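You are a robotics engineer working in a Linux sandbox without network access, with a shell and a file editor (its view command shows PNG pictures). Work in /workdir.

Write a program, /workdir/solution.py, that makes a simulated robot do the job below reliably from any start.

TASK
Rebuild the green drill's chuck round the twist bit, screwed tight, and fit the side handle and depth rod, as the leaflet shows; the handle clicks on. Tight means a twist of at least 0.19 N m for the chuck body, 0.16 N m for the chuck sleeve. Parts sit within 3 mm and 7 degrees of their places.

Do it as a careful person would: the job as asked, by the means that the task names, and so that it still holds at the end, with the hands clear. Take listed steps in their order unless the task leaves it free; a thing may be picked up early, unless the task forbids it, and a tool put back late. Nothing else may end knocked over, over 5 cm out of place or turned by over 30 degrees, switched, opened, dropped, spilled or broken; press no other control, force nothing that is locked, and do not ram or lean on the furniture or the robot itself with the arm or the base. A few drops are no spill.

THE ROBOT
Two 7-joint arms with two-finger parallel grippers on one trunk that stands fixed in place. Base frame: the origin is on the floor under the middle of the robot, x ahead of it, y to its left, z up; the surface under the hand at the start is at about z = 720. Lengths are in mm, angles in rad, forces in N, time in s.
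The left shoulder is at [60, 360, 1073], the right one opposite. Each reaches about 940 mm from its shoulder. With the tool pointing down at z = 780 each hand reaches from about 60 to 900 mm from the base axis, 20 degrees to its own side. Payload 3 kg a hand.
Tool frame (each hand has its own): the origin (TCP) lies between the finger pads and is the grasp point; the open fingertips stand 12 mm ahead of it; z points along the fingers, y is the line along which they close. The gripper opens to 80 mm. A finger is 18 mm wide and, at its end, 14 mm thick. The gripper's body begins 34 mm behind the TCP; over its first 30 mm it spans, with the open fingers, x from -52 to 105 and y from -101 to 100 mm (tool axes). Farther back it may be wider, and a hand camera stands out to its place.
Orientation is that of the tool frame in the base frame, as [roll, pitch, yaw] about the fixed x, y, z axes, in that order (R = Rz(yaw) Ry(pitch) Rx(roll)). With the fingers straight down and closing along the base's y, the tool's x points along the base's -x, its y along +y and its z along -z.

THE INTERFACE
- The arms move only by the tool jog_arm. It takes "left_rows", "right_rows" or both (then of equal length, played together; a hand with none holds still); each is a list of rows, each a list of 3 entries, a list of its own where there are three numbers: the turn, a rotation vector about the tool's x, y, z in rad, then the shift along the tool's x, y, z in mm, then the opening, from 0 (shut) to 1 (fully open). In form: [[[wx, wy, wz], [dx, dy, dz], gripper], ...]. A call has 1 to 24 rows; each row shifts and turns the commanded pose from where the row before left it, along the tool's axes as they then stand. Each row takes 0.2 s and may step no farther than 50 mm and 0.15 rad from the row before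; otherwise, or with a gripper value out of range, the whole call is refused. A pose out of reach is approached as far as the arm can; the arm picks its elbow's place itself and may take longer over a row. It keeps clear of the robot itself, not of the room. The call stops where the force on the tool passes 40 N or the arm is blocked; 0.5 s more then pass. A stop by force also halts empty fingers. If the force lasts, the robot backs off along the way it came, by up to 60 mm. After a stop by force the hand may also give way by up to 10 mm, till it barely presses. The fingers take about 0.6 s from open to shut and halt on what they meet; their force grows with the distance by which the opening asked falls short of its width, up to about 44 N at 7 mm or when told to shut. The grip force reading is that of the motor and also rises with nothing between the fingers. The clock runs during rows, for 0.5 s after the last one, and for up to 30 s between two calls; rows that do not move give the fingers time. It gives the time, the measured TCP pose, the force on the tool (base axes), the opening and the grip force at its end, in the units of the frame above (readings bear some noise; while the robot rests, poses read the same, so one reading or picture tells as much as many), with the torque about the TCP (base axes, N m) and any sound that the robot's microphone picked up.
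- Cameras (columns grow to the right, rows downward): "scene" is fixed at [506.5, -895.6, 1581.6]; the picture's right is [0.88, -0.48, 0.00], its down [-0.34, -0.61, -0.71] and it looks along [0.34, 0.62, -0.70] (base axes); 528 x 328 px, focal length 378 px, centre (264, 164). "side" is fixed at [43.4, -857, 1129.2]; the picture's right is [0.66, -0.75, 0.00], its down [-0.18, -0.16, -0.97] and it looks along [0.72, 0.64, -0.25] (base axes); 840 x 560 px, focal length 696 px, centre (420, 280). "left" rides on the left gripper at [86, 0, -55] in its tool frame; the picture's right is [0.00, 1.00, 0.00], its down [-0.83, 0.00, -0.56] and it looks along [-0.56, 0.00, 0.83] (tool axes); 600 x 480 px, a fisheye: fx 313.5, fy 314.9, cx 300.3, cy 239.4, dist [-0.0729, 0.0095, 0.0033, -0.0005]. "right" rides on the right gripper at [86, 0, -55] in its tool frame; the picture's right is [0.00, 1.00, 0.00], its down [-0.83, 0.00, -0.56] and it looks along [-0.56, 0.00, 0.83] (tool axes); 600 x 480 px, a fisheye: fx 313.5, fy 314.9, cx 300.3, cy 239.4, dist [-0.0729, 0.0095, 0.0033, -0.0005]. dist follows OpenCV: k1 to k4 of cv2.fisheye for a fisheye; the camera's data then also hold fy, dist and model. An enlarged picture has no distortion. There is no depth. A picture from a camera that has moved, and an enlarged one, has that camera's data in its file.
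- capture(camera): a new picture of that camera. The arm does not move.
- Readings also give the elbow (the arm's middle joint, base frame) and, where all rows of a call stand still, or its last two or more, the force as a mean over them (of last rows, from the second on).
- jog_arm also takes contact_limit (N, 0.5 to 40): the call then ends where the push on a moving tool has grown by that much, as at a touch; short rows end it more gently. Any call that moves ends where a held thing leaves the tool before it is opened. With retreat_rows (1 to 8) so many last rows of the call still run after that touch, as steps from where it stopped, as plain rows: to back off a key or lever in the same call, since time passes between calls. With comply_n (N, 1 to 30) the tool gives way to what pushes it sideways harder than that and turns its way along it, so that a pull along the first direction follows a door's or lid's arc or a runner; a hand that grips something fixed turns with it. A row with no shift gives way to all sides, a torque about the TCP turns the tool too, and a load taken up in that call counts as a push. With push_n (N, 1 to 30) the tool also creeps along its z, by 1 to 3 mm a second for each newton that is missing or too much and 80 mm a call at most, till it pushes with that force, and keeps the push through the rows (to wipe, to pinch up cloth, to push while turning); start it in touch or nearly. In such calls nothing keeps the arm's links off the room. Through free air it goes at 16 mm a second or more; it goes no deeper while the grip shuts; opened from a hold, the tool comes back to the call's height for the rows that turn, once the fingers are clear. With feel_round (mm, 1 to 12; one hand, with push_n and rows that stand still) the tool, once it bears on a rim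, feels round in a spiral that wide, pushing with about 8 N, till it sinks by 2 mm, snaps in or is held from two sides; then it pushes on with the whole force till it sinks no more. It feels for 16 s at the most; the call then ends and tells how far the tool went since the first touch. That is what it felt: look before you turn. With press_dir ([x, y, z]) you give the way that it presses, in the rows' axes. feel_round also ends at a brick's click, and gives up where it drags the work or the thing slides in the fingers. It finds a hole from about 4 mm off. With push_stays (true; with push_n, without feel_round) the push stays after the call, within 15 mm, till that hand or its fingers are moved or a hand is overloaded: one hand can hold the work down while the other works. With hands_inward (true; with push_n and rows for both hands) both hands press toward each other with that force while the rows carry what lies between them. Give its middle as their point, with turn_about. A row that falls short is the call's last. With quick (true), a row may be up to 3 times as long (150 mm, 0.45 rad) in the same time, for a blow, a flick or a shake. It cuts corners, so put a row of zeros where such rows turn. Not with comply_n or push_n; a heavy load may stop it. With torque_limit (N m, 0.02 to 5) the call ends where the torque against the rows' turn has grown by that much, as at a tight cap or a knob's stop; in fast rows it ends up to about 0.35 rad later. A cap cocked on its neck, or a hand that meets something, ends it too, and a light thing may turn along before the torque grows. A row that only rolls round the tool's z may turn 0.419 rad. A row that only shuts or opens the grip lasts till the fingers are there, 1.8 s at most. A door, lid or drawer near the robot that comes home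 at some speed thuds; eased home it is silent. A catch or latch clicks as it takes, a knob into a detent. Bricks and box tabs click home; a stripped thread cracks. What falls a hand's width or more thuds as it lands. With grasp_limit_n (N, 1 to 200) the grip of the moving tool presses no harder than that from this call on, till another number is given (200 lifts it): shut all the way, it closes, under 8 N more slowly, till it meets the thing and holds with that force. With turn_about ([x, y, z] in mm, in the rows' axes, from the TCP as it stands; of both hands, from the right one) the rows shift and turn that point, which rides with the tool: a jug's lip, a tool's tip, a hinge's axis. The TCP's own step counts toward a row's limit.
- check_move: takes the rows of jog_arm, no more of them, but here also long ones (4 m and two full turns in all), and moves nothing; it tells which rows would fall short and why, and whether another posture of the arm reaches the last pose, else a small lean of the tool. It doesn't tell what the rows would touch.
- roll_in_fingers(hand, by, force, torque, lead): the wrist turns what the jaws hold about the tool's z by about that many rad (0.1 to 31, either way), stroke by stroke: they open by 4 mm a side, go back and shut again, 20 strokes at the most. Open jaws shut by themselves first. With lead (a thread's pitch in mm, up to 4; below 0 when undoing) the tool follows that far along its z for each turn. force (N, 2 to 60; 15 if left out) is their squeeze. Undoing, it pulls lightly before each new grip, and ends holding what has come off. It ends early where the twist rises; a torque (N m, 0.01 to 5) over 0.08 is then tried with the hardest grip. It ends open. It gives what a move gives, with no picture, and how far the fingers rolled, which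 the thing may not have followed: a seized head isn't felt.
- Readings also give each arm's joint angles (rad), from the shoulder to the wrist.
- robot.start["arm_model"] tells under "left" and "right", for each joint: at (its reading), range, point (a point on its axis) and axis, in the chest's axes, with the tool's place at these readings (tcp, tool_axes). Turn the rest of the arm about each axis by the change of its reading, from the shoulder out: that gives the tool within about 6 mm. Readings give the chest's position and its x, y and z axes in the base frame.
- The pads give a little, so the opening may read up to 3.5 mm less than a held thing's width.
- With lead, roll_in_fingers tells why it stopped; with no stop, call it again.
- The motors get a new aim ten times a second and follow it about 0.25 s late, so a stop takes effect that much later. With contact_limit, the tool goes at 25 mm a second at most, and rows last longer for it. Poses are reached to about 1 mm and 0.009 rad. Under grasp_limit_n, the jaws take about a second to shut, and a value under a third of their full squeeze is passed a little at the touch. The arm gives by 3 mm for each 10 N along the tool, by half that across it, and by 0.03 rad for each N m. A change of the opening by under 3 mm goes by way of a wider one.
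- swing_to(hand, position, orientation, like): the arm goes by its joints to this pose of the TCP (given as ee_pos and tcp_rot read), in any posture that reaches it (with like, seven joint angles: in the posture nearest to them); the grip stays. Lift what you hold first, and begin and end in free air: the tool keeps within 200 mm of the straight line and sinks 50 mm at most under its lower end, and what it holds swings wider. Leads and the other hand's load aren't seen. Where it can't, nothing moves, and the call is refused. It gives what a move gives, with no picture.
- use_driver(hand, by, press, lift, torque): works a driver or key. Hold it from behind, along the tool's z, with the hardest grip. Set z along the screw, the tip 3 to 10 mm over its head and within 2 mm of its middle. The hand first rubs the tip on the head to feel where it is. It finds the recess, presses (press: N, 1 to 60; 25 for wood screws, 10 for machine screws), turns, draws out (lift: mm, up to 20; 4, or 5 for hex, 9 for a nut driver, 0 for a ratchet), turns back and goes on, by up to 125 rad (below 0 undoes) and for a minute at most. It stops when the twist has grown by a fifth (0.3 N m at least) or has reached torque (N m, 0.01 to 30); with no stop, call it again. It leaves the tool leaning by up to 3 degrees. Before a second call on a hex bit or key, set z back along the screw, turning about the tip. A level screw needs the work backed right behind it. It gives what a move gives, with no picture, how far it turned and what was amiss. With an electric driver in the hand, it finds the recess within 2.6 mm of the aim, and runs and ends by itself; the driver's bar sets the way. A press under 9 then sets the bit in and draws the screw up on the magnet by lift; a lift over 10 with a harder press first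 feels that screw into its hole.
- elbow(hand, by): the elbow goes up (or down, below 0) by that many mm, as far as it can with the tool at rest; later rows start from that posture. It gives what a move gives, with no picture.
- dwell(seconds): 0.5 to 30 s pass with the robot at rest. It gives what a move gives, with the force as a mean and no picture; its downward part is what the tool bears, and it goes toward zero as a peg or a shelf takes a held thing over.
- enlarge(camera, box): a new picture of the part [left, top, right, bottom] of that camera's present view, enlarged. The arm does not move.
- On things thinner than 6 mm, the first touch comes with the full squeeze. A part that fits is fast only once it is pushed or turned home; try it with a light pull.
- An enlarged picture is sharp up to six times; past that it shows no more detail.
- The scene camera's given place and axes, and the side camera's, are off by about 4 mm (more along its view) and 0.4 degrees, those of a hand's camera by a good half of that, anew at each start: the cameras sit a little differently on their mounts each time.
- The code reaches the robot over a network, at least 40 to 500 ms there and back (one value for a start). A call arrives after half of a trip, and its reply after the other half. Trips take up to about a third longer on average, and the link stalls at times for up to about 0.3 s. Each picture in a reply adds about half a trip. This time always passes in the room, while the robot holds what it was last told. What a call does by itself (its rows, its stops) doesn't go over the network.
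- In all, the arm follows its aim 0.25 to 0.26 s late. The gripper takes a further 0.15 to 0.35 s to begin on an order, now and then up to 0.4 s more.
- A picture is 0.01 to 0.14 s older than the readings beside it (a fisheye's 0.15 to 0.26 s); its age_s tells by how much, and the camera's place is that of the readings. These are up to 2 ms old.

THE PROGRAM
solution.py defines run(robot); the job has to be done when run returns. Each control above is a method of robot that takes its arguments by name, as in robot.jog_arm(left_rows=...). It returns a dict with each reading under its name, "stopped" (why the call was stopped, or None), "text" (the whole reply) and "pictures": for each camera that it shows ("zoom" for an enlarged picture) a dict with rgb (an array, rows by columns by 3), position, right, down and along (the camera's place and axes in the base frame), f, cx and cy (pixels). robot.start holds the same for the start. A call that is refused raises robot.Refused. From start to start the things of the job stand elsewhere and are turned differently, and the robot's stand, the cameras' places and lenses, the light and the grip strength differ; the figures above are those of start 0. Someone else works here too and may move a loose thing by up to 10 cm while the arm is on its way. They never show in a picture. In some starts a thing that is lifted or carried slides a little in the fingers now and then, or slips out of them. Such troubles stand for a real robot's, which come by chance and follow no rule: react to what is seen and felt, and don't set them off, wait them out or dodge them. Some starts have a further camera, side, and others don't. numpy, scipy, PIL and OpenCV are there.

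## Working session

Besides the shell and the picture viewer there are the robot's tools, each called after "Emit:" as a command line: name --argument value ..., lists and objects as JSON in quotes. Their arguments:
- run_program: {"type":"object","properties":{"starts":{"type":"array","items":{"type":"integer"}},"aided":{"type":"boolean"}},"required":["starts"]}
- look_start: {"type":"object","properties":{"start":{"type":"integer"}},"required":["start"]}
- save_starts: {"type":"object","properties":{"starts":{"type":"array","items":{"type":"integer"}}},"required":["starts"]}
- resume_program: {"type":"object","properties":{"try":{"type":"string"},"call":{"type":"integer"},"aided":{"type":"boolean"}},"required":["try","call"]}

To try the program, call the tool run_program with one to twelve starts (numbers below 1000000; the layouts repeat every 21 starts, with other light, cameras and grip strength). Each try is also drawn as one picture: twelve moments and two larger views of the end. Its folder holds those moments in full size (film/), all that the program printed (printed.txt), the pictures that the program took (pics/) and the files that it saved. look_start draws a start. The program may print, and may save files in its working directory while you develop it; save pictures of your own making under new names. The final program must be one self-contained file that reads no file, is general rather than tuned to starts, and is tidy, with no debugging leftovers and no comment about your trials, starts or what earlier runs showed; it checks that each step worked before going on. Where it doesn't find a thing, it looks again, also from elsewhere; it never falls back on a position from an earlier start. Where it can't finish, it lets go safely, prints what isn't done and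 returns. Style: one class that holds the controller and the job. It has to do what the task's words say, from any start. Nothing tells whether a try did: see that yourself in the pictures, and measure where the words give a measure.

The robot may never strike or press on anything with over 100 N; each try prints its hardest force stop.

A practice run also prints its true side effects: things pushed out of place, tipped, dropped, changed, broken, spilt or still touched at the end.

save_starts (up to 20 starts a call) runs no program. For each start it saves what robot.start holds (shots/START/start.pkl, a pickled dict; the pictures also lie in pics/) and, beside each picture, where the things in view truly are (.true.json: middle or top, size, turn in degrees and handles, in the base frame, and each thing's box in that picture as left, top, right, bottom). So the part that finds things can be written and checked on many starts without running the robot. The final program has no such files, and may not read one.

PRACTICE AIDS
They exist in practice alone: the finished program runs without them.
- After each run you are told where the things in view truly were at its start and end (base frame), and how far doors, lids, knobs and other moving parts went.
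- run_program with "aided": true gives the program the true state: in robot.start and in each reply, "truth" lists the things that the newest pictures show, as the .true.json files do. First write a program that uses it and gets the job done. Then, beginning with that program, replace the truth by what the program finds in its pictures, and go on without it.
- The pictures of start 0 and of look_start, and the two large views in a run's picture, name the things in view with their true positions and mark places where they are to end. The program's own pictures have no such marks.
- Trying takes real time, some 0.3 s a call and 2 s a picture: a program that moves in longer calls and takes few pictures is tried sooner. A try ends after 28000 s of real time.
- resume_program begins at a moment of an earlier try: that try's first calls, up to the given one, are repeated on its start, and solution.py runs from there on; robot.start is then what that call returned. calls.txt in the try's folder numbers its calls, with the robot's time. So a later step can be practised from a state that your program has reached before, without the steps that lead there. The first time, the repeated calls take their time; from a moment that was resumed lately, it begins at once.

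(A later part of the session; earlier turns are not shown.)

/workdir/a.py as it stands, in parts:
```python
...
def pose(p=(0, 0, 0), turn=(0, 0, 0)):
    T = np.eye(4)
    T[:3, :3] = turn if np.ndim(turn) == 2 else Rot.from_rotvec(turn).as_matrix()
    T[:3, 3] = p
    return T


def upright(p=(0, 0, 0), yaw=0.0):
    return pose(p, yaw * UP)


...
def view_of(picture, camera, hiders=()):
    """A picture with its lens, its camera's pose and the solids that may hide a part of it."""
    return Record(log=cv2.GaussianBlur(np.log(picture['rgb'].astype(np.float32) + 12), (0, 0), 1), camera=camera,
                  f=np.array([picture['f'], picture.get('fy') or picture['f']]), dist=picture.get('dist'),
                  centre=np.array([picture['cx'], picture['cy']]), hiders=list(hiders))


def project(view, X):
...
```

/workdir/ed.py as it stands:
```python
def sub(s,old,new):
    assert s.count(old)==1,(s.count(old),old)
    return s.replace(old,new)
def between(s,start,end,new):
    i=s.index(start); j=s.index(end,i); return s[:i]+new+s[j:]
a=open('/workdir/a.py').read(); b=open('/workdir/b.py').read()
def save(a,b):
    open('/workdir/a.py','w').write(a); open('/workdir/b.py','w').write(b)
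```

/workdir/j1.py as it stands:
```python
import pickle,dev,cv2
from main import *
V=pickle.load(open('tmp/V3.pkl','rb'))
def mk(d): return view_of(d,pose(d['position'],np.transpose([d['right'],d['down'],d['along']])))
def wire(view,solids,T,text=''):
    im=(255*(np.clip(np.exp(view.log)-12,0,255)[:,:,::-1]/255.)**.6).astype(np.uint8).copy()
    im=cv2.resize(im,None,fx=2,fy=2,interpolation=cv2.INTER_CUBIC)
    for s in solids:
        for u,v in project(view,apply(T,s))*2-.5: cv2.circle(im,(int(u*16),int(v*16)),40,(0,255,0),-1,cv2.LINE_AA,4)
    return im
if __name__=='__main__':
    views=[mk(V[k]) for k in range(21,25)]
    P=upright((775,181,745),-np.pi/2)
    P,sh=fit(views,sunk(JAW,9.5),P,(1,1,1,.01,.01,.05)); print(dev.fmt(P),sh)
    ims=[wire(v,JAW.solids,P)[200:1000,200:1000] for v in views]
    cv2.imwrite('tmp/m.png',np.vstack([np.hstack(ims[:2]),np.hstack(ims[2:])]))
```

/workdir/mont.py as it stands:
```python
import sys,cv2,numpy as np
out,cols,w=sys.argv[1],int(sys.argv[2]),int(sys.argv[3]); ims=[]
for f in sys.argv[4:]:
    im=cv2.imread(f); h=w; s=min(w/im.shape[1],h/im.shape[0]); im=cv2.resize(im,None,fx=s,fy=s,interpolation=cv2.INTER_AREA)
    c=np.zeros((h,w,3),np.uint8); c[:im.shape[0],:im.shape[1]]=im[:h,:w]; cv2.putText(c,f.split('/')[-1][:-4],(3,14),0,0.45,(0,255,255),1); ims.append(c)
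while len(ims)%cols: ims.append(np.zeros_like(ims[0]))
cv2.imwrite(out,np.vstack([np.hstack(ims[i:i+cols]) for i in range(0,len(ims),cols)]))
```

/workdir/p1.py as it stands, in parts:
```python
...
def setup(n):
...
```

View /workdir/tmp/m.png

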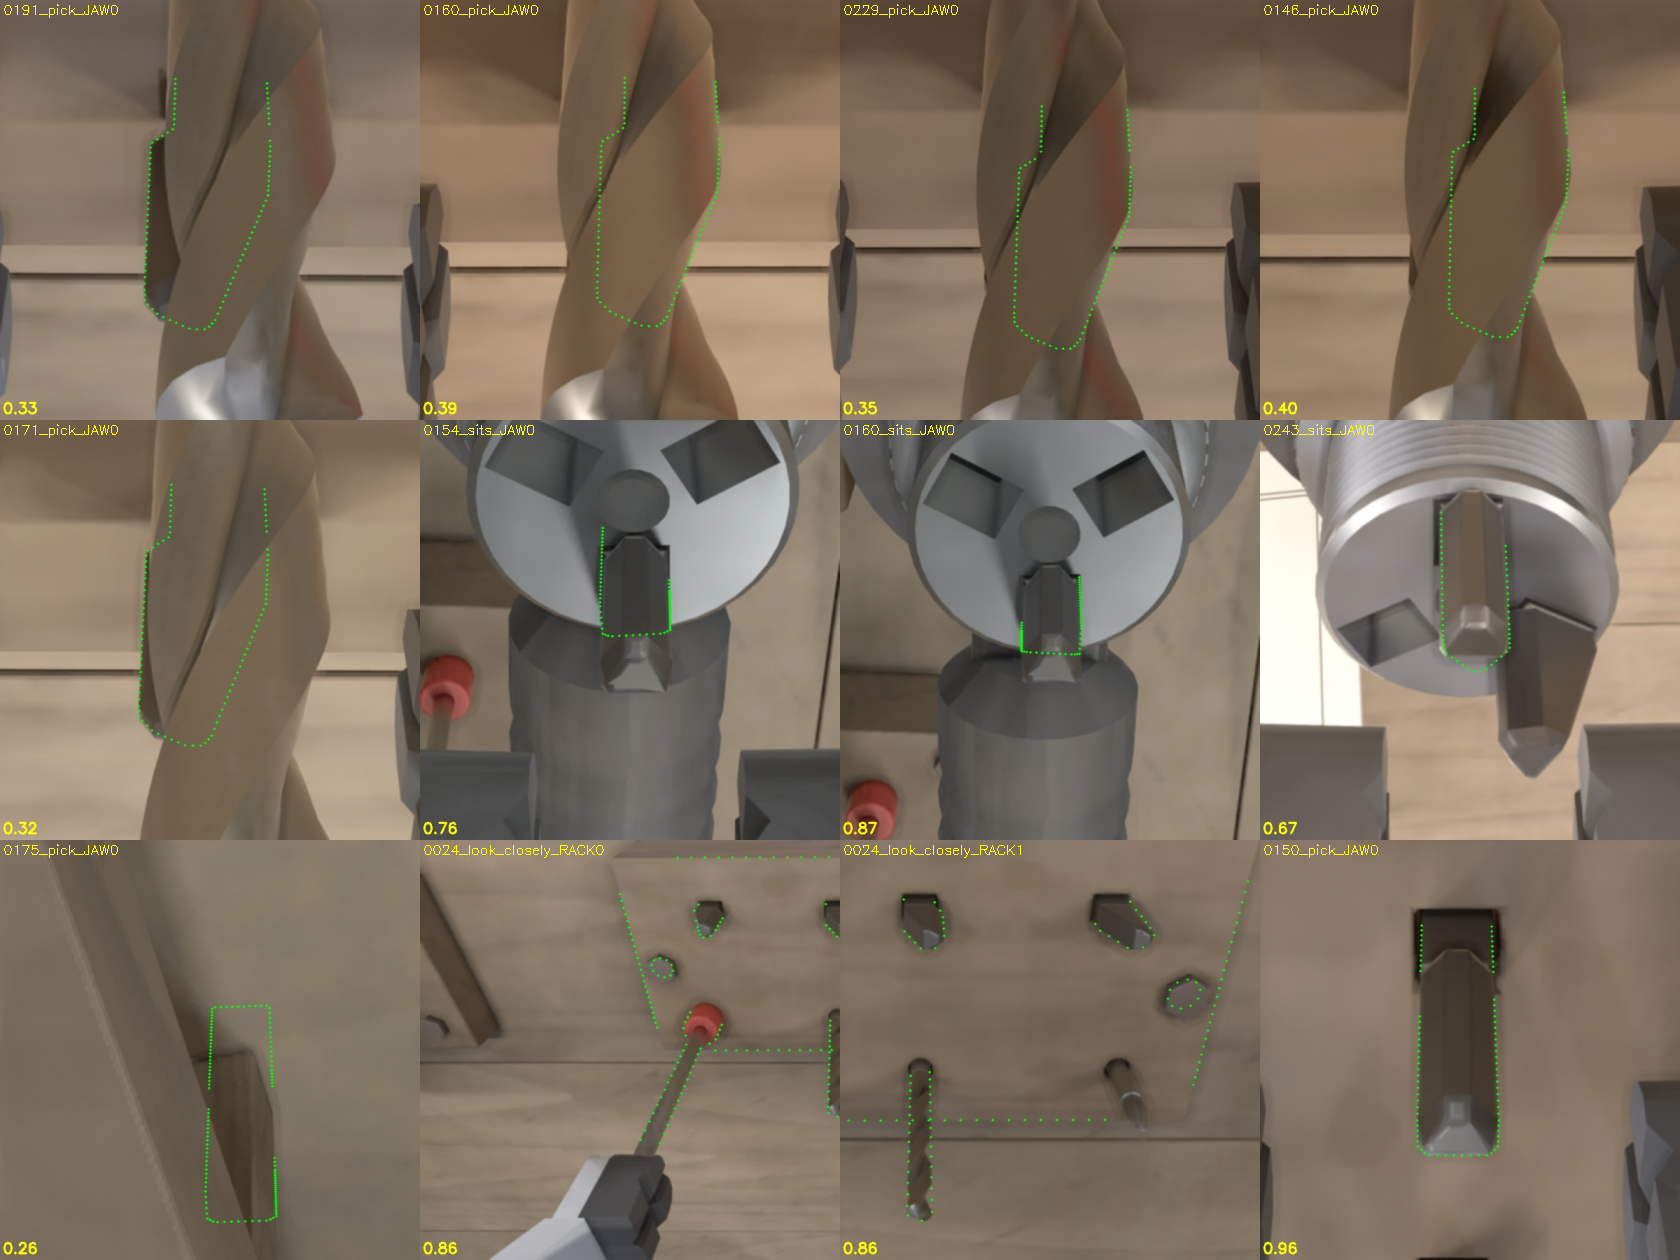

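```bash
cd /workdir; grep "plan chuck jaw" runs/016_start{10,8}/log.txt | cut -c1-200; for s in 1 6 10 11 15; do echo "=== $s"; grep -B3 -A1 "slipped out" runs/016_start$s/log.txt | cut -c1-330; grep -E "fit .* spot" runs/016_start$s/log.txt | cut -c1-170 | awk '{if ($2>30) print}' | grep -v 'share=0.[0-5]'; done
```

```text
runs/016_start10/log.txt:  plan chuck jaw left grip 0 at [775. 177. 769.   0.   0.   0. -90.] to [606.  -2. 745.   0.   0.   0.   0.] False 0.68 1.55 cpu2.1
runs/016_start10/log.txt:  plan chuck jaw right grip 3 at [608.  -2. 746.   0.   8.  -0.  -0.] to [ 778. -116.  994.   -8.   -1.    0.   97.] True 0.42 0.72 cpu0.9
runs/016_start10/log.txt:  plan chuck jaw left grip 14 at [ 776.  131.  769.    0.    0.    0. -180.] to [602.  -3. 745.   0.   0.   0.  60.] False 0.82 1.78 cpu3.1
runs/016_start10/log.txt:  plan chuck jaw right grip 4 at [523. -47. 746.   8.  -2.   0.  76.] to [ 770. -138.  994.   -5.    6.    0.  217.] True 0.51 1.39 cpu1.1
runs/016_start8/log.txt:  plan chuck jaw left grip 3 at [776. 275. 771.   8.   0.  -0. -90.] to [606.  -5. 746.   0.   8.  -0.   0.] False 0.66 1.79 cpu4.1
runs/016_start8/log.txt:  plan chuck jaw right grip 4 at [605.  -4. 746.   0.  -8.   0.  -0.] to [783. -17. 994.   8.  -2.   0.  76.] True 0.43 0.94 cpu1.2
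runs/016_start8/log.txt:  plan chuck jaw left grip 12 at [775. 231. 769.   0. -12.   0.   0.] to [600.  -4. 745. -12.   0.   0. -90.] False 0.82 1.76 cpu3.8
runs/016_start8/log.txt:  plan chuck jaw right grip 8 at [594.  -6. 746.  -0.  -8.   0.  -0.] to [766. -33. 994.   2.  -8.   0.  16.] True 0.43 0.76 cpu0.9
runs/016_start8/log.txt:  plan chuck jaw left grip 12 at [775. 181. 769.   0. -12.   0.   0.] to [600.  -4. 745. -12.   0.   0. -90.] False 0.83 1.96 cpu4.5
runs/016_start8/log.txt:  plan chuck jaw right grip 7 at [596.  -5. 746.   0.   8.  -0.  -0.] to [790. -39. 994.  -6.  -6.   0. 136.] True 0.42 0.98 cpu0.9
=== 1
#41 t=72.9 grip<pick  left=1 grasp_limit_n=200 p=[673.8 366.7 738.6] F=[0.1 -0.6 0.3] Mz=0.01 w=28.8  
#42 t=74.5 pick<fetch  left=5 p=[674.0 366.5 784.2] F=[-0.3 -0.4 -0.6] Mz=-0.01 w=29.7  
#43 t=75.9 travel<hover  left=24 p=[673.8 366.5 784.0] F=[0.4 0.4 0.4] Mz=0.04 w=0.3  stopped in row 1: the held thing left the tool; the commanded pose is now the measured one
>>> 43 Trouble: the side handle slipped out of the fingers.
#44 t=78.1 travel<locate  left=7 p=[575.2 372.2 933.0] F=[1.3 0.3 0.1] Mz=0.01 w=0.3  
--
#81 t=141.9 grip<pick  right=1 grasp_limit_n=200 p=[576.6 106.5 736.0] F=[0.4 -0.1 -0.3] Mz=0.0 w=57.8  
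#82 t=143.5 pick<fetch  right=5 p=[577.3 106.8 780.3] F=[-0.1 0.3 -1.5] Mz=0.01 w=57.8  
#83 t=148.2 travel<hover  right=17 p=[710.7 -30.2 1054.5] F=[0.5 0.7 -0.1] Mz=-0.02 w=0.0  heard: thud | stopped in row 14: the held thing left the tool; the commanded pose is now the measured one
>>> 83 Trouble: the side handle slipped out of the fingers.
#84 t=153.1 travel<park  right=19 p=[479.9 -379.8 1033.4] F=[-0.3 0.0 0.5] Mz=-0.01 w=0.0  
  fit 47 spot HANDLE [736.53 383.42 719.85] yaw15.6 tilt0.0 share=0.88 err[-0.   0.2 -0.2] true yaw15.0 tilt0 z[720.0, 750.0]
  fit 55 spot HANDLE [678.06 329.16 719.84] yaw20.2 tilt0.0 share=0.93 err[ 0.6  0.5 -0.2] true yaw20.0 tilt0 z[720.0, 750.0]
  fit 88 spot HANDLE [671.44  -4.08 719.89] yaw-105.4 tilt0.0 share=0.88 err[ 0.5  0.5 -0.2] true yaw-106.0 tilt0 z[720.0, 750.0]
=== 6
#37 t=84.4 grip<pick  right=1 grasp_limit_n=200 p=[689.7 99.0 735.4] F=[0.4 -0.3 1.1] Mz=0.03 w=57.8  
#38 t=86.2 pick<fetch  right=5 p=[689.0 99.3 780.3] F=[-0.2 -1.4 -2.0] Mz=0.01 w=57.8  
#39 t=89.5 travel<hover  right=24 p=[691.7 75.2 808.8] F=[0.8 -0.6 1.7] Mz=-0.01 w=0.0  stopped in row 8: the held thing left the tool; the commanded pose is now the measured one
>>> 39 Trouble: the side handle slipped out of the fingers.
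#40 t=95.6 travel<park  right=24 p=[556.0 -219.6 953.7] F=[-0.3 0.4 -0.6] Mz=0.03 w=0.0  
--
#54 t=130.5 grip<pick  right=1 grasp_limit_n=200 p=[691.9 99.0 735.4] F=[-0.1 0.4 -0.5] Mz=0.02 w=57.5  
#55 t=132.3 pick<fetch  right=5 p=[691.3 98.8 779.9] F=[-0.1 -0.3 -0.1] Mz=-0.02 w=58.1  
#56 t=134.5 travel<hover  right=24 p=[691.2 98.9 779.9] F=[-0.6 -0.8 -0.2] Mz=0.0 w=0.1  stopped in row 1: the held thing left the tool; the commanded pose is now the measured one
>>> 56 Trouble: the side handle slipped out of the fingers.
#57 t=140.5 travel<park  right=24 p=[557.6 -201.5 939.2] F=[0.3 -0.3 -0.1] Mz=0.01 w=0.1  
--
#71 t=175.0 pick<fetch  right=7 cl=5 p=[690.7 104.2 735.6] F=[-0.1 -0.5 0.0] Mz=-0.01 w=79.5  
#72 t=176.8 grip<pick  right=1 grasp_limit_n=200 p=[691.0 103.9 735.5] F=[0.4 1.1 -0.4] Mz=0.01 w=57.8  
#73 t=179.6 pick<fetch  right=5 p=[691.5 103.3 780.7] F=[0.0 0.7 0.7] Mz=0.02 w=0.0  stopped in row 5: the held thing left the tool; the commanded pose is now the measured one
>>> 73 Trouble: the side handle slipped out of the fingers.
#74 t=185.6 travel<park  right=24 p=[567.5 -179.7 929.6] F=[-0.8 1.0 0.7] Mz=0.01 w=0.0  
  fit 45 spot HANDLE [691.87  97.32 719.85] yaw51.4 tilt0.0 share=0.96 err[-0.3 -1.1 -0.2] true yaw52.0 tilt0 z[720.0, 750.0]
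  fit 62 spot HANDLE [691.36 102.87 719.88] yaw63.3 tilt0.0 share=0.92 err[ 0.  -0.5 -0.2] true yaw64.0 tilt0 z[720.0, 750.0]
  fit 79 spot HANDLE [690.46 110.87 719.93] yaw72.0 tilt0.0 share=0.92 err[-0.5 -1.2 -0.1] true yaw72.0 tilt0 z[720.0, 750.0]
  fit 242 spot JAW [803.49 171.94 720.04] yaw68.1 tilt0.0 share=0.63 err[ 28.1  40.  -25. ] true yaw-90.0 tilt0 z[745.0, 777.0]
=== 10
#36 t=87.1 grip<pick  right=1 grasp_limit_n=200 p=[665.8 -3.8 739.5] F=[0.1 0.2 -0.3] Mz=-0.02 w=29.1  
#37 t=89.0 pick<fetch  right=5 p=[664.1 -3.6 784.7] F=[0.6 -0.1 -0.1] Mz=-0.02 w=29.1  
#38 t=91.6 travel<hover  right=8 p=[620.8 54.6 785.0] F=[-0.8 0.0 -0.2] Mz=-0.02 w=0.0  stopped in row 8: the held thing left the tool; the commanded pose is now the measured one
>>> 38 Trouble: the side handle slipped out of the fingers.
#39 t=96.5 travel<park  right=18 p=[479.4 -380.2 1034.5] F=[0.0 -0.2 -0.3] Mz=0.01 w=0.0  
  fit 43 spot HANDLE [658.17 -57.92 719.81] yaw-98.6 tilt0.0 share=0.91 err[-0.1  1.8 -0.2] true yaw-98.0 tilt0 z[720.0, 750.0]
  fit 204 spot JAW [806.17 174.28 720.03] yaw-134.7 tilt0.0 share=0.60 err[ 31.9  44.  -25. ] true yaw-90.0 tilt0 z[745.0, 777.0]
  fit 205 spot JAW [521.84 -50.55 719.99] yaw76.1 tilt0.0 share=0.61 err[-253.4 -132.5  -25. ] true yaw-90.0 tilt0 z[745.0, 777.0]
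  fit 218 spot JAW [806.65 174.04 720.03] yaw-133.8 tilt0.0 share=0.64 err[ 32.3  43.8 -25. ] true yaw-90.0 tilt0 z[745.0, 777.0]
=== 11
#139 t=343.6 grip<pick  left=1 grasp_limit_n=200 p=[774.3 174.4 770.3] F=[0.4 0.4 0.3] Mz=0.01 w=5.6  
#140 t=346.0 pick<fetch  left=6 p=[774.2 174.4 794.7] F=[1.4 0.6 -0.4] Mz=0.02 w=5.6  
#141 t=352.3 travel<hover  left=24 p=[610.4 -1.2 792.8] F=[0.1 0.0 0.3] Mz=-0.02 w=0.2  stopped in row 24: the held thing left the tool; the commanded pose is now the measured one
>>> 141 Trouble: the chuck jaw slipped out of the fingers.
#142 t=356.9 travel<park  left=16 p=[479.0 380.1 1033.9] F=[-0.3 0.6 0.3] Mz=0.0 w=0.2  
--
#176 t=432.6 pick<fetch  right=7 cl=5 p=[639.3 31.1 746.4] F=[0.4 0.2 -0.2] Mz=-0.02 w=28.1  
#177 t=434.3 grip<pick  right=1 grasp_limit_n=200 p=[639.3 31.1 746.6] F=[0.5 0.3 0.7] Mz=0.0 w=5.5  
#178 t=436.3 pick<fetch  right=5 p=[639.1 31.2 790.9] F=[-0.2 0.3 0.3] Mz=0.0 w=0.1  
>>> 178 Trouble: the chuck jaw slipped out of the fingers.
#179 t=438.0 travel<park  right=18 p=[639.1 31.2 790.9] F=[-0.3 -0.7 -0.2] Mz=0.02 w=0.1  stopped in row 1: the held thing left the tool; the commanded pose is now the measured one
  fit 148 spot JAW [ 507.61 -310.64  719.98] yaw-81.8 tilt0.0 share=0.75 err[-127.5 -341.6   -0. ] true yaw-18.0 tilt0 z[720.0, 752.0]
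  fit 163 spot JAW [523.28 -63.04 720.  ] yaw-104.6 tilt0.0 share=0.75 err[-111.5  -94.1    0. ] true yaw-18.0 tilt0 z[720.0, 752.0]
  fit 170 spot JAW [635.81  31.47 719.98] yaw-8.3 tilt0.0 share=0.82 err[-0.2 -0.4 -0. ] true yaw-18.0 tilt0 z[720.0, 752.0]
  fit 193 spot JAW [522.38 -62.8  720.  ] yaw-103.1 tilt0.0 share=0.67 err[-112.4  -94.8    0. ] true yaw-16.0 tilt0 z[720.0, 752.0]
=== 15
#59 t=121.9 grip<pick  right=1 grasp_limit_n=200 p=[575.9 104.7 736.1] F=[-0.7 0.6 0.2] Mz=-0.05 w=57.7  
#60 t=123.6 pick<fetch  right=5 p=[575.0 102.2 779.7] F=[-0.2 0.6 -0.5] Mz=-0.01 w=57.7  
#61 t=127.3 travel<hover  right=17 p=[633.4 46.4 899.1] F=[2.2 -0.7 3.0] Mz=0.03 w=0.0 cpu1.7 stopped in row 7: the held thing left the tool; the commanded pose is now the measured one
>>> 61 Trouble: the side handle slipped out of the fingers.
#62 t=132.0 travel<park  right=17 p=[477.9 -378.1 1032.9] F=[-0.5 0.7 0.6] Mz=0.02 w=0.0  
--
#212 t=442.6 pick<fetch  left=6 p=[774.8 230.5 791.7] F=[-0.3 -0.2 0.3] Mz=0.01 w=9.1  
#213 t=451.1 travel<hover  left=24 p=[623.1 124.2 863.3] F=[0.1 -0.4 -0.7] Mz=0.01 w=9.1 cpu2.9 
#214 t=452.3 travel<hover  left=19 p=[624.1 118.6 860.5] F=[0.4 -0.7 -0.6] Mz=-0.01 w=0.0  heard: thud | stopped in row 2: the held thing left the tool; the commanded pose is now the measured one
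>>> 214 Trouble: the chuck jaw slipped out of the fingers.
#215 t=457.3 travel<locate  left=20 p=[503.4 119.0 933.0] F=[1.0 0.3 -0.3] Mz=-0.02 w=0.0  
  fit 66 spot HANDLE [579.61  88.91 719.82] yaw-109.2 tilt0.0 share=0.98 err[-0.5  0.6 -0.2] true yaw-109.0 tilt0 z[720.0, 750.0]
  fit 218 spot JAW [619.83 122.74 720.01] yaw170.8 tilt0.0 share=0.62 err[-1.2 -0.4  0. ] true yaw-11.0 tilt0 z[720.0, 752.0]
  fit 261 spot JAW [517.24 -28.83 720.  ] yaw-71.4 tilt0.0 share=0.67 err[-258.1 -208.9  -25. ] true yaw-90.0 tilt0 z[745.0, 777.0]
  fit 275 spot JAW [521.41 -26.95 720.  ] yaw-104.4 tilt0.0 share=0.68 err[-253.3 -207.   -25. ] true yaw-90.0 tilt0 z[745.0, 777.0]
  fit 343 spot JAW [522.24 -29.63 720.  ] yaw-100.5 tilt0.0 share=0.64 err[-252.6 -209.6  -25. ] true yaw-90.0 tilt0 z[745.0, 777.0]
```

```bash
cd /workdir; ls shots/4/pics; python - <<'E'
import cv2,glob
ims=[cv2.imread(f) for f in sorted(glob.glob('/workdir/shots/4/pics/*.png'))]
print([i.shape for i in ims])
E
ls runs/013_start25/ runs/013_start25/pics | head -40
```

```text
000_left.json
000_left.png
000_left.true.json
000_right.json
000_right.png
000_right.true.json
000_scene.json
000_scene.png
000_scene.true.json
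000_side.json
000_side.png
000_side.true.json
[(480, 600, 3), (480, 600, 3), (328, 528, 3), (560, 840, 3)]
runs/013_start25/:
calls.txt
film
film.png
mount.pkl
ov
pics
printed.txt
rec
solution.py

runs/013_start25/pics:
000_left.json
000_left.png
000_right.json
000_right.png
000_scene.json
000_scene.png
000_side.json
000_side.png
003_zoom.json
003_zoom.png
004_zoom.json
004_zoom.png
008_zoom.json
008_zoom.png
009_zoom.json
009_zoom.png
014_right.json
014_right.png
015_left.json
015_left.png
016_scene.json
016_scene.png
020_right.json
020_right.png
021_left.json
021_left.png
029_side.json
029_side.png
```

Emit:
look_start --start 4

```text
time: 0.0
left_ee_pos: [483.3, 224.9, 1068.8]
left_tcp_rot: [3.142, 0.0, 3.142]
left_ft_force: [0.2, -0.5, 0.3]
left_moment: [0.01, 0.0, -0.03]
left_width: 80.1
left_finger_force: 0.0
left_joint angles: [0.169, -0.309, 0.131, 2.407, 0.047, 1.04, 0.272]
left_elbow: [40.4, 351.5, 1398.0]
right_ee_pos: [651.4, -209.5, 1099.0]
right_tcp_rot: [3.142, 0.0, 3.141]
right_ft_force: [-0.7, 0.0, 0.0]
right_moment: [0.0, 0.01, -0.02]
right_width: 80.2
right_finger_force: 0.1
right_joint angles: [0.173, 0.171, 0.08, 1.778, -0.014, 1.194, 0.258]
right_elbow: [191.4, -328.5, 1369.3]
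chest position: [-0.2, 0.1, 1072.9]
chest axes: [[1.0, 0.0004, 0.0], [-0.0004, 1.0, 0.0], [0.0, 0.0, 1.0]]
pictures: runs/017_start4/pics/000_scene.png, runs/017_start4/pics/000_right.png, runs/017_start4/pics/000_left.png, runs/017_start4/pics/000_side.png
```

```bash
cd /workdir; python - <<'E'
import cv2,pickle,numpy as np
from p1 import *
from j1 import wire
j=setup(4); st=j.robot.start; out=[]
for k,(x0,y0,x1,y1) in (('side',(250,150,650,500)),('scene',(150,40,400,250))):
    p=st['pictures'][k]; v=view_of(p,pose(p['position'],np.transpose([p[a] for a in('right','down','along')])))
    im=p['rgb'][:,:,::-1].copy(); s=900/(x1-x0)
    im=cv2.resize(im[y0:y1,x0:x1],None,fx=s,fy=s,interpolation=cv2.INTER_CUBIC)
    for sol in j.bulk[:-2]:
        uv=(project(v,sol)-(x0,y0))*s; cv2.polylines(im,[cv2.convexHull(uv.astype(np.int32))],True,(0,255,255),1)
    cv2.imwrite(f'tmp/l4_{k}.png',im)
E
python mont.py tmp/m.png 2 900 tmp/l4_side.png tmp/l4_scene.png
```

```text
(no output)
```

View /workdir/tmp/m.png

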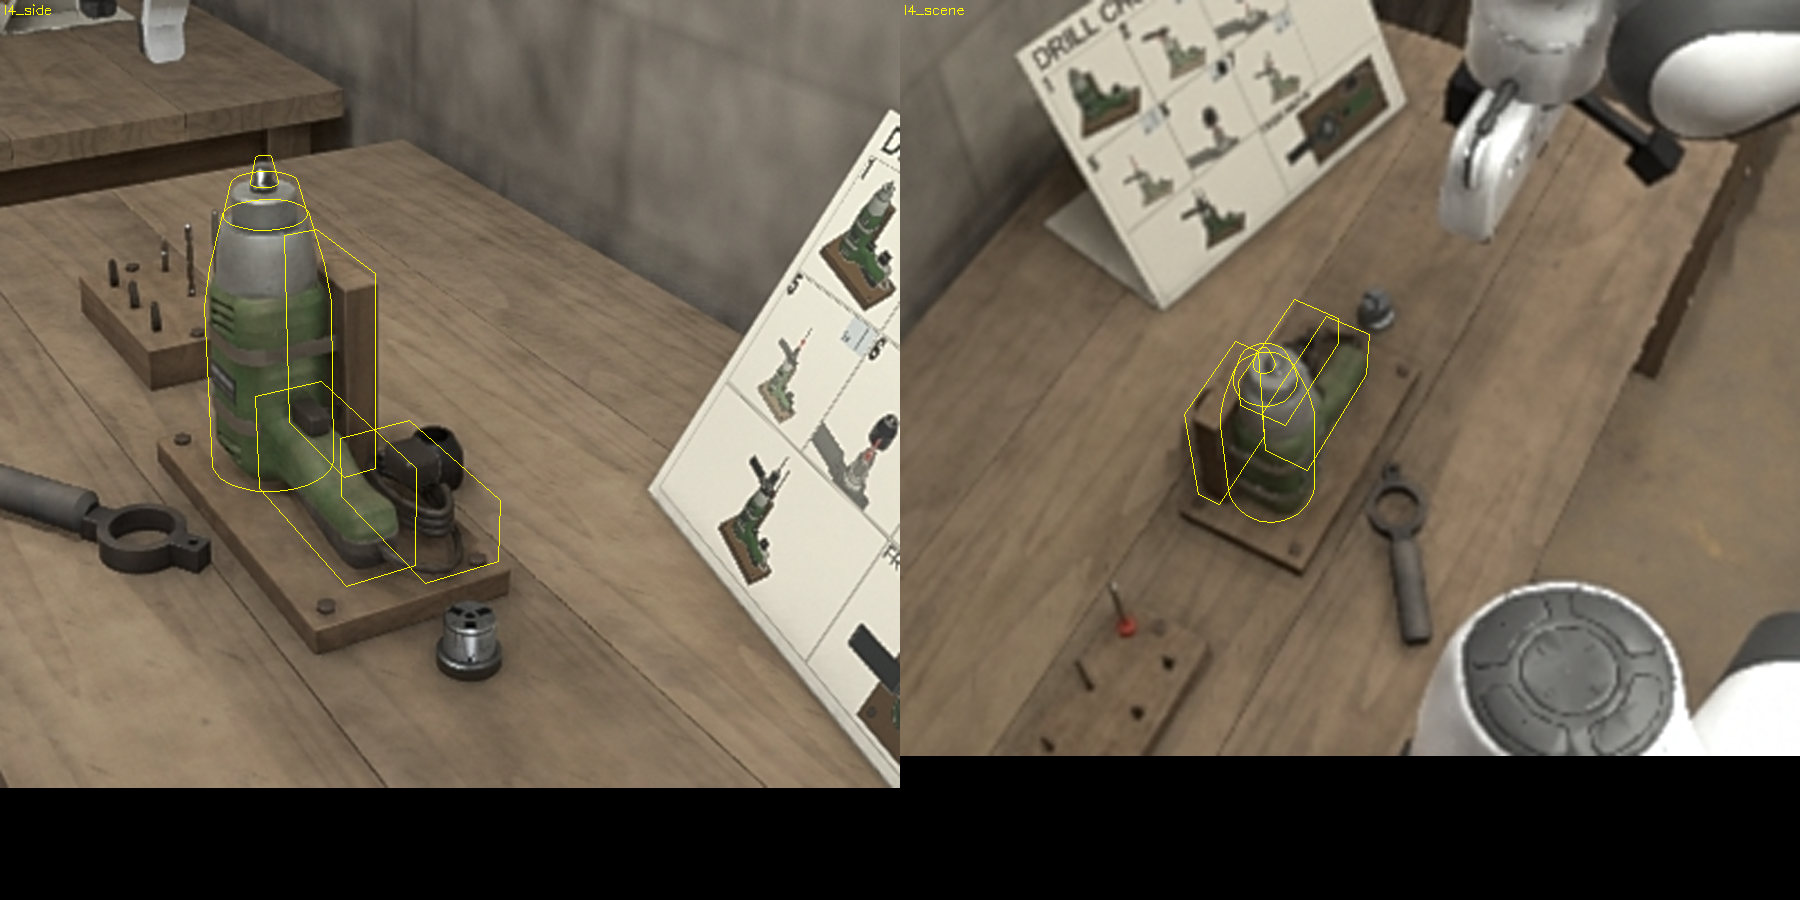

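```bash
cd /workdir
grep -E "force stop|stopped in row" runs/016_start22/log.txt | grep -v CONTACT | grep -v feel_round | cut -c1-260 | head; grep -E "stopped in row" runs/016_start8/log.txt | grep -v CONTACT | grep -v feel_round | cut -c1-260; grep -A22 "plan twist" runs/016_start8/log.txt | cut -c1-200 | grep -v settle;  grep -A22 "plan depth" runs/016_start8/log.txt | cut -c1-200 | grep -v settle
```

```text
#117 t=274.3 turn<screw  right=16 torque_limit=0.15 p=[779.9 -29.7 971.5] F=[-2.3 0.7 0.0] Mz=-0.03 w=30.6  stopped in row 6: the torque grew by the amount asked; the commanded pose is now the measured one
#132 t=271.8 turn<screw  right=16 torque_limit=0.15 p=[780.6 -29.8 971.7] F=[-1.7 0.1 0.8] Mz=0.01 w=30.6  stopped in row 5: the torque grew by the amount asked; the commanded pose is now the measured one
#394 t=846.1 turn<screw  right=10 torque_limit=0.13 p=[775.5 -29.9 974.4] F=[0.9 0.9 0.3] Mz=-0.06 w=42.2  stopped in row 6: the torque grew by the amount asked; the commanded pose is now the measured one
  plan twist bit left grip 0 at [825. 232. 800. -30. -18.   0. -60.] to [ 778.  -29. 1037.   -2.  -35.    0.   -4.] True 0.41 0.36 cpu2.1
#252 t=521.9 travel<park  right=24 p=[503.6 -354.5 1031.4] F=[0.5 0.7 -0.6] Mz=0.0 w=15.4 cpu2.9 
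#253 t=523.6 travel<park  right=5 p=[479.6 -379.3 1034.4] F=[0.2 0.3 -0.6] Mz=0.0 w=15.4  
#254 t=524.9 park<travel swing_to hand=right p=[479.9 -379.9 1033.8] F=[-0.8 -0.5 -0.1] Mz=-0.01 w=15.4  
#255 t=530.7 travel<pick  left=22 p=[825.6 233.7 813.2] F=[0.3 0.0 -0.3] Mz=0.01 w=27.8  
  fit 257 pick BIT [825.21 229.75 725.29] yaw-59.9 tilt0.0 share=0.75 err[ 0.2 -0.2 -0.2] true yaw-90.0 tilt0 z[726.0, 819.0]
#259 t=534.5 pick<fetch  left=3 cl=5 p=[824.4 232.6 800.5] F=[-0.6 0.3 0.8] Mz=0.0 w=27.8  
#260 t=535.8 grip<pick  left=1 grasp_limit_n=200 p=[824.3 232.7 800.4] F=[-1.3 0.1 0.4] Mz=0.03 w=5.0  
#261 t=538.7 pick<fetch  left=11 p=[824.8 233.2 842.9] F=[0.4 0.4 0.1] Mz=0.02 w=5.0  
#262 t=546.3 travel<hover  left=24 p=[776.6 -29.4 1129.5] F=[-0.1 0.3 0.3] Mz=0.02 w=5.0 cpu2.1 
#263 t=547.6 travel<hover  left=3 p=[776.0 -29.0 1086.0] F=[-0.7 0.1 -0.4] Mz=0.0 w=5.0  
#264 t=553.2 travel<side_views  right=23 p=[779.4 -302.1 1053.9] F=[0.7 -0.2 -0.4] Mz=-0.02 w=79.7  
  fit 266 side_views BODY [779.63 -29.51 943.94] yaw76.2 tilt0.0 share=0.70 err[-0.4  0.5 -0.1] true yaw-44.0 tilt0 z[944.0, 977.0]
  fit 269 check_hold BIT [ 778.01  -29.63 1011.41] yaw-3.9 tilt0.3 share=0.74 err[ 0.2 -0.4 -1.1] true yaw-34.0 tilt0 z[1012.0, 1105.0]
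  fit 269 check_hold BIT [ 778.    -29.63 1011.48] yaw-3.9 tilt0.4 share=0.74 err[ 0.2 -0.4 -1. ] true yaw-34.0 tilt0 z[1012.0, 1105.0]
  fit 269 check_hold BIT [ 778.    -29.63 1011.48] yaw-3.9 tilt0.4 share=0.74 err[ 0.2 -0.4 -1. ] true yaw-34.0 tilt0 z[1012.0, 1105.0]
#274 t=565.7 insert<fit_bit  left=20 cl=3 p=[778.2 -29.3 1050.3] F=[-0.7 0.5 -0.7] Mz=-0.01 w=5.0  stopped in row 14: CONTACT
#275 t=584.0 press<insert  left=4 push_n=8 feel_round=3 p=[780.9 -28.8 1035.8] F=[-4.0 -2.2 7.3] Mz=-0.02 w=5.2  the left tool went since the first touch: [3.1 0.7 -0.7]
  plan depth rod left grip 0 at [825. 172. 841. -33. -19.   0. -60.] to [ 778.  -70. 1023.   12.  -36.    0.   19.] True 0.44 0.57 cpu2.5
#402 t=863.6 travel<park  right=24 p=[611.0 -186.1 1021.9] F=[0.4 0.9 0.4] Mz=-0.06 w=60.1 cpu3.8 
#403 t=869.1 travel<park  right=24 p=[479.6 -378.8 1033.9] F=[0.6 0.0 -0.7] Mz=0.02 w=60.1  
#404 t=873.7 park<travel swing_to hand=right p=[479.8 -380.2 1034.0] F=[0.0 -0.2 -0.4] Mz=0.01 w=60.1  
#405 t=879.5 travel<pick  left=23 p=[825.6 171.8 854.7] F=[0.4 -0.1 -0.9] Mz=-0.01 w=27.8  
  fit 408 pick ROD [825.73 169.03 724.24] yaw-59.9 tilt0.0 share=0.96 err[ 0.7 -1.  -0.3] true yaw-90.0 tilt0 z[725.0, 850.0]
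#410 t=884.1 pick<fetch  left=3 cl=5 p=[825.0 174.2 840.5] F=[-0.1 -0.6 1.0] Mz=-0.01 w=27.8  
#411 t=885.4 grip<pick  left=1 grasp_limit_n=200 p=[825.0 174.0 840.6] F=[-0.4 0.1 -0.1] Mz=0.01 w=5.3  
#412 t=888.3 pick<fetch  left=11 p=[824.2 173.2 884.6] F=[-0.4 0.0 0.4] Mz=0.04 w=5.3  
#413 t=896.7 travel<hover  left=24 p=[722.6 -34.8 1049.5] F=[-0.9 -0.6 -1.2] Mz=0.01 w=5.3 cpu2.9 
#414 t=899.2 travel<hover  left=9 p=[775.6 -72.3 1068.6] F=[-0.7 -0.4 0.4] Mz=0.02 w=5.3  
#415 t=905.0 travel<side_views  right=23 p=[781.1 -299.9 1051.8] F=[0.3 0.0 -0.8] Mz=0.02 w=80.1  
  fit 417 side_views SLEEVE [779.87 -29.51 955.61] yaw-0.0 tilt0.0 share=0.73 err[-0.1  0.5  0.6] true yaw57.0 tilt0 z[955.0, 991.0]
  fit 420 check_hold ROD [778.81 -70.35 952.38] yaw19.4 tilt0.3 share=0.78 err[ 0.1 -0.4 -0.1] true yaw-11.0 tilt0 z[953.0, 1078.0]
#422 t=913.3 insert<fit_rod  left=19 cl=3 p=[776.2 -70.7 1022.0] F=[0.3 0.1 0.0] Mz=0.02 w=5.3  stopped in row 19: CONTACT
#423 t=914.8 press<fit_rod  left=4 push_n=10 p=[775.9 -70.9 1021.9] F=[-0.3 0.6 9.6] Mz=0.02 w=5.3  
#424 t=916.5 grip<let_go  left=1 grasp_limit_n=200 p=[775.7 -71.0 1021.8] F=[-0.3 -0.6 0.2] Mz=0.0 w=22.3  
#425 t=917.8 lift<let_go  left=3 p=[776.2 -69.9 1035.3] F=[0.2 -0.2 -1.0] Mz=0.01 w=22.3  
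  fit 428 sits ROD [780.01 -70.03 906.02] yaw19.1 tilt0.0 share=0.82 err[-0.  -0.  -0.5] true yaw-12.0 tilt0 z[906.0, 1031.0]
#429 t=925.5 travel<park  right=23 p=[479.5 -380.5 1033.8] F=[0.1 0.1 1.0] Mz=0.0 w=80.1  
#430 t=931.3 travel<park  left=22 p=[481.5 378.1 1035.0] F=[0.1 -0.1 -0.1] Mz=-0.03 w=22.3  
```

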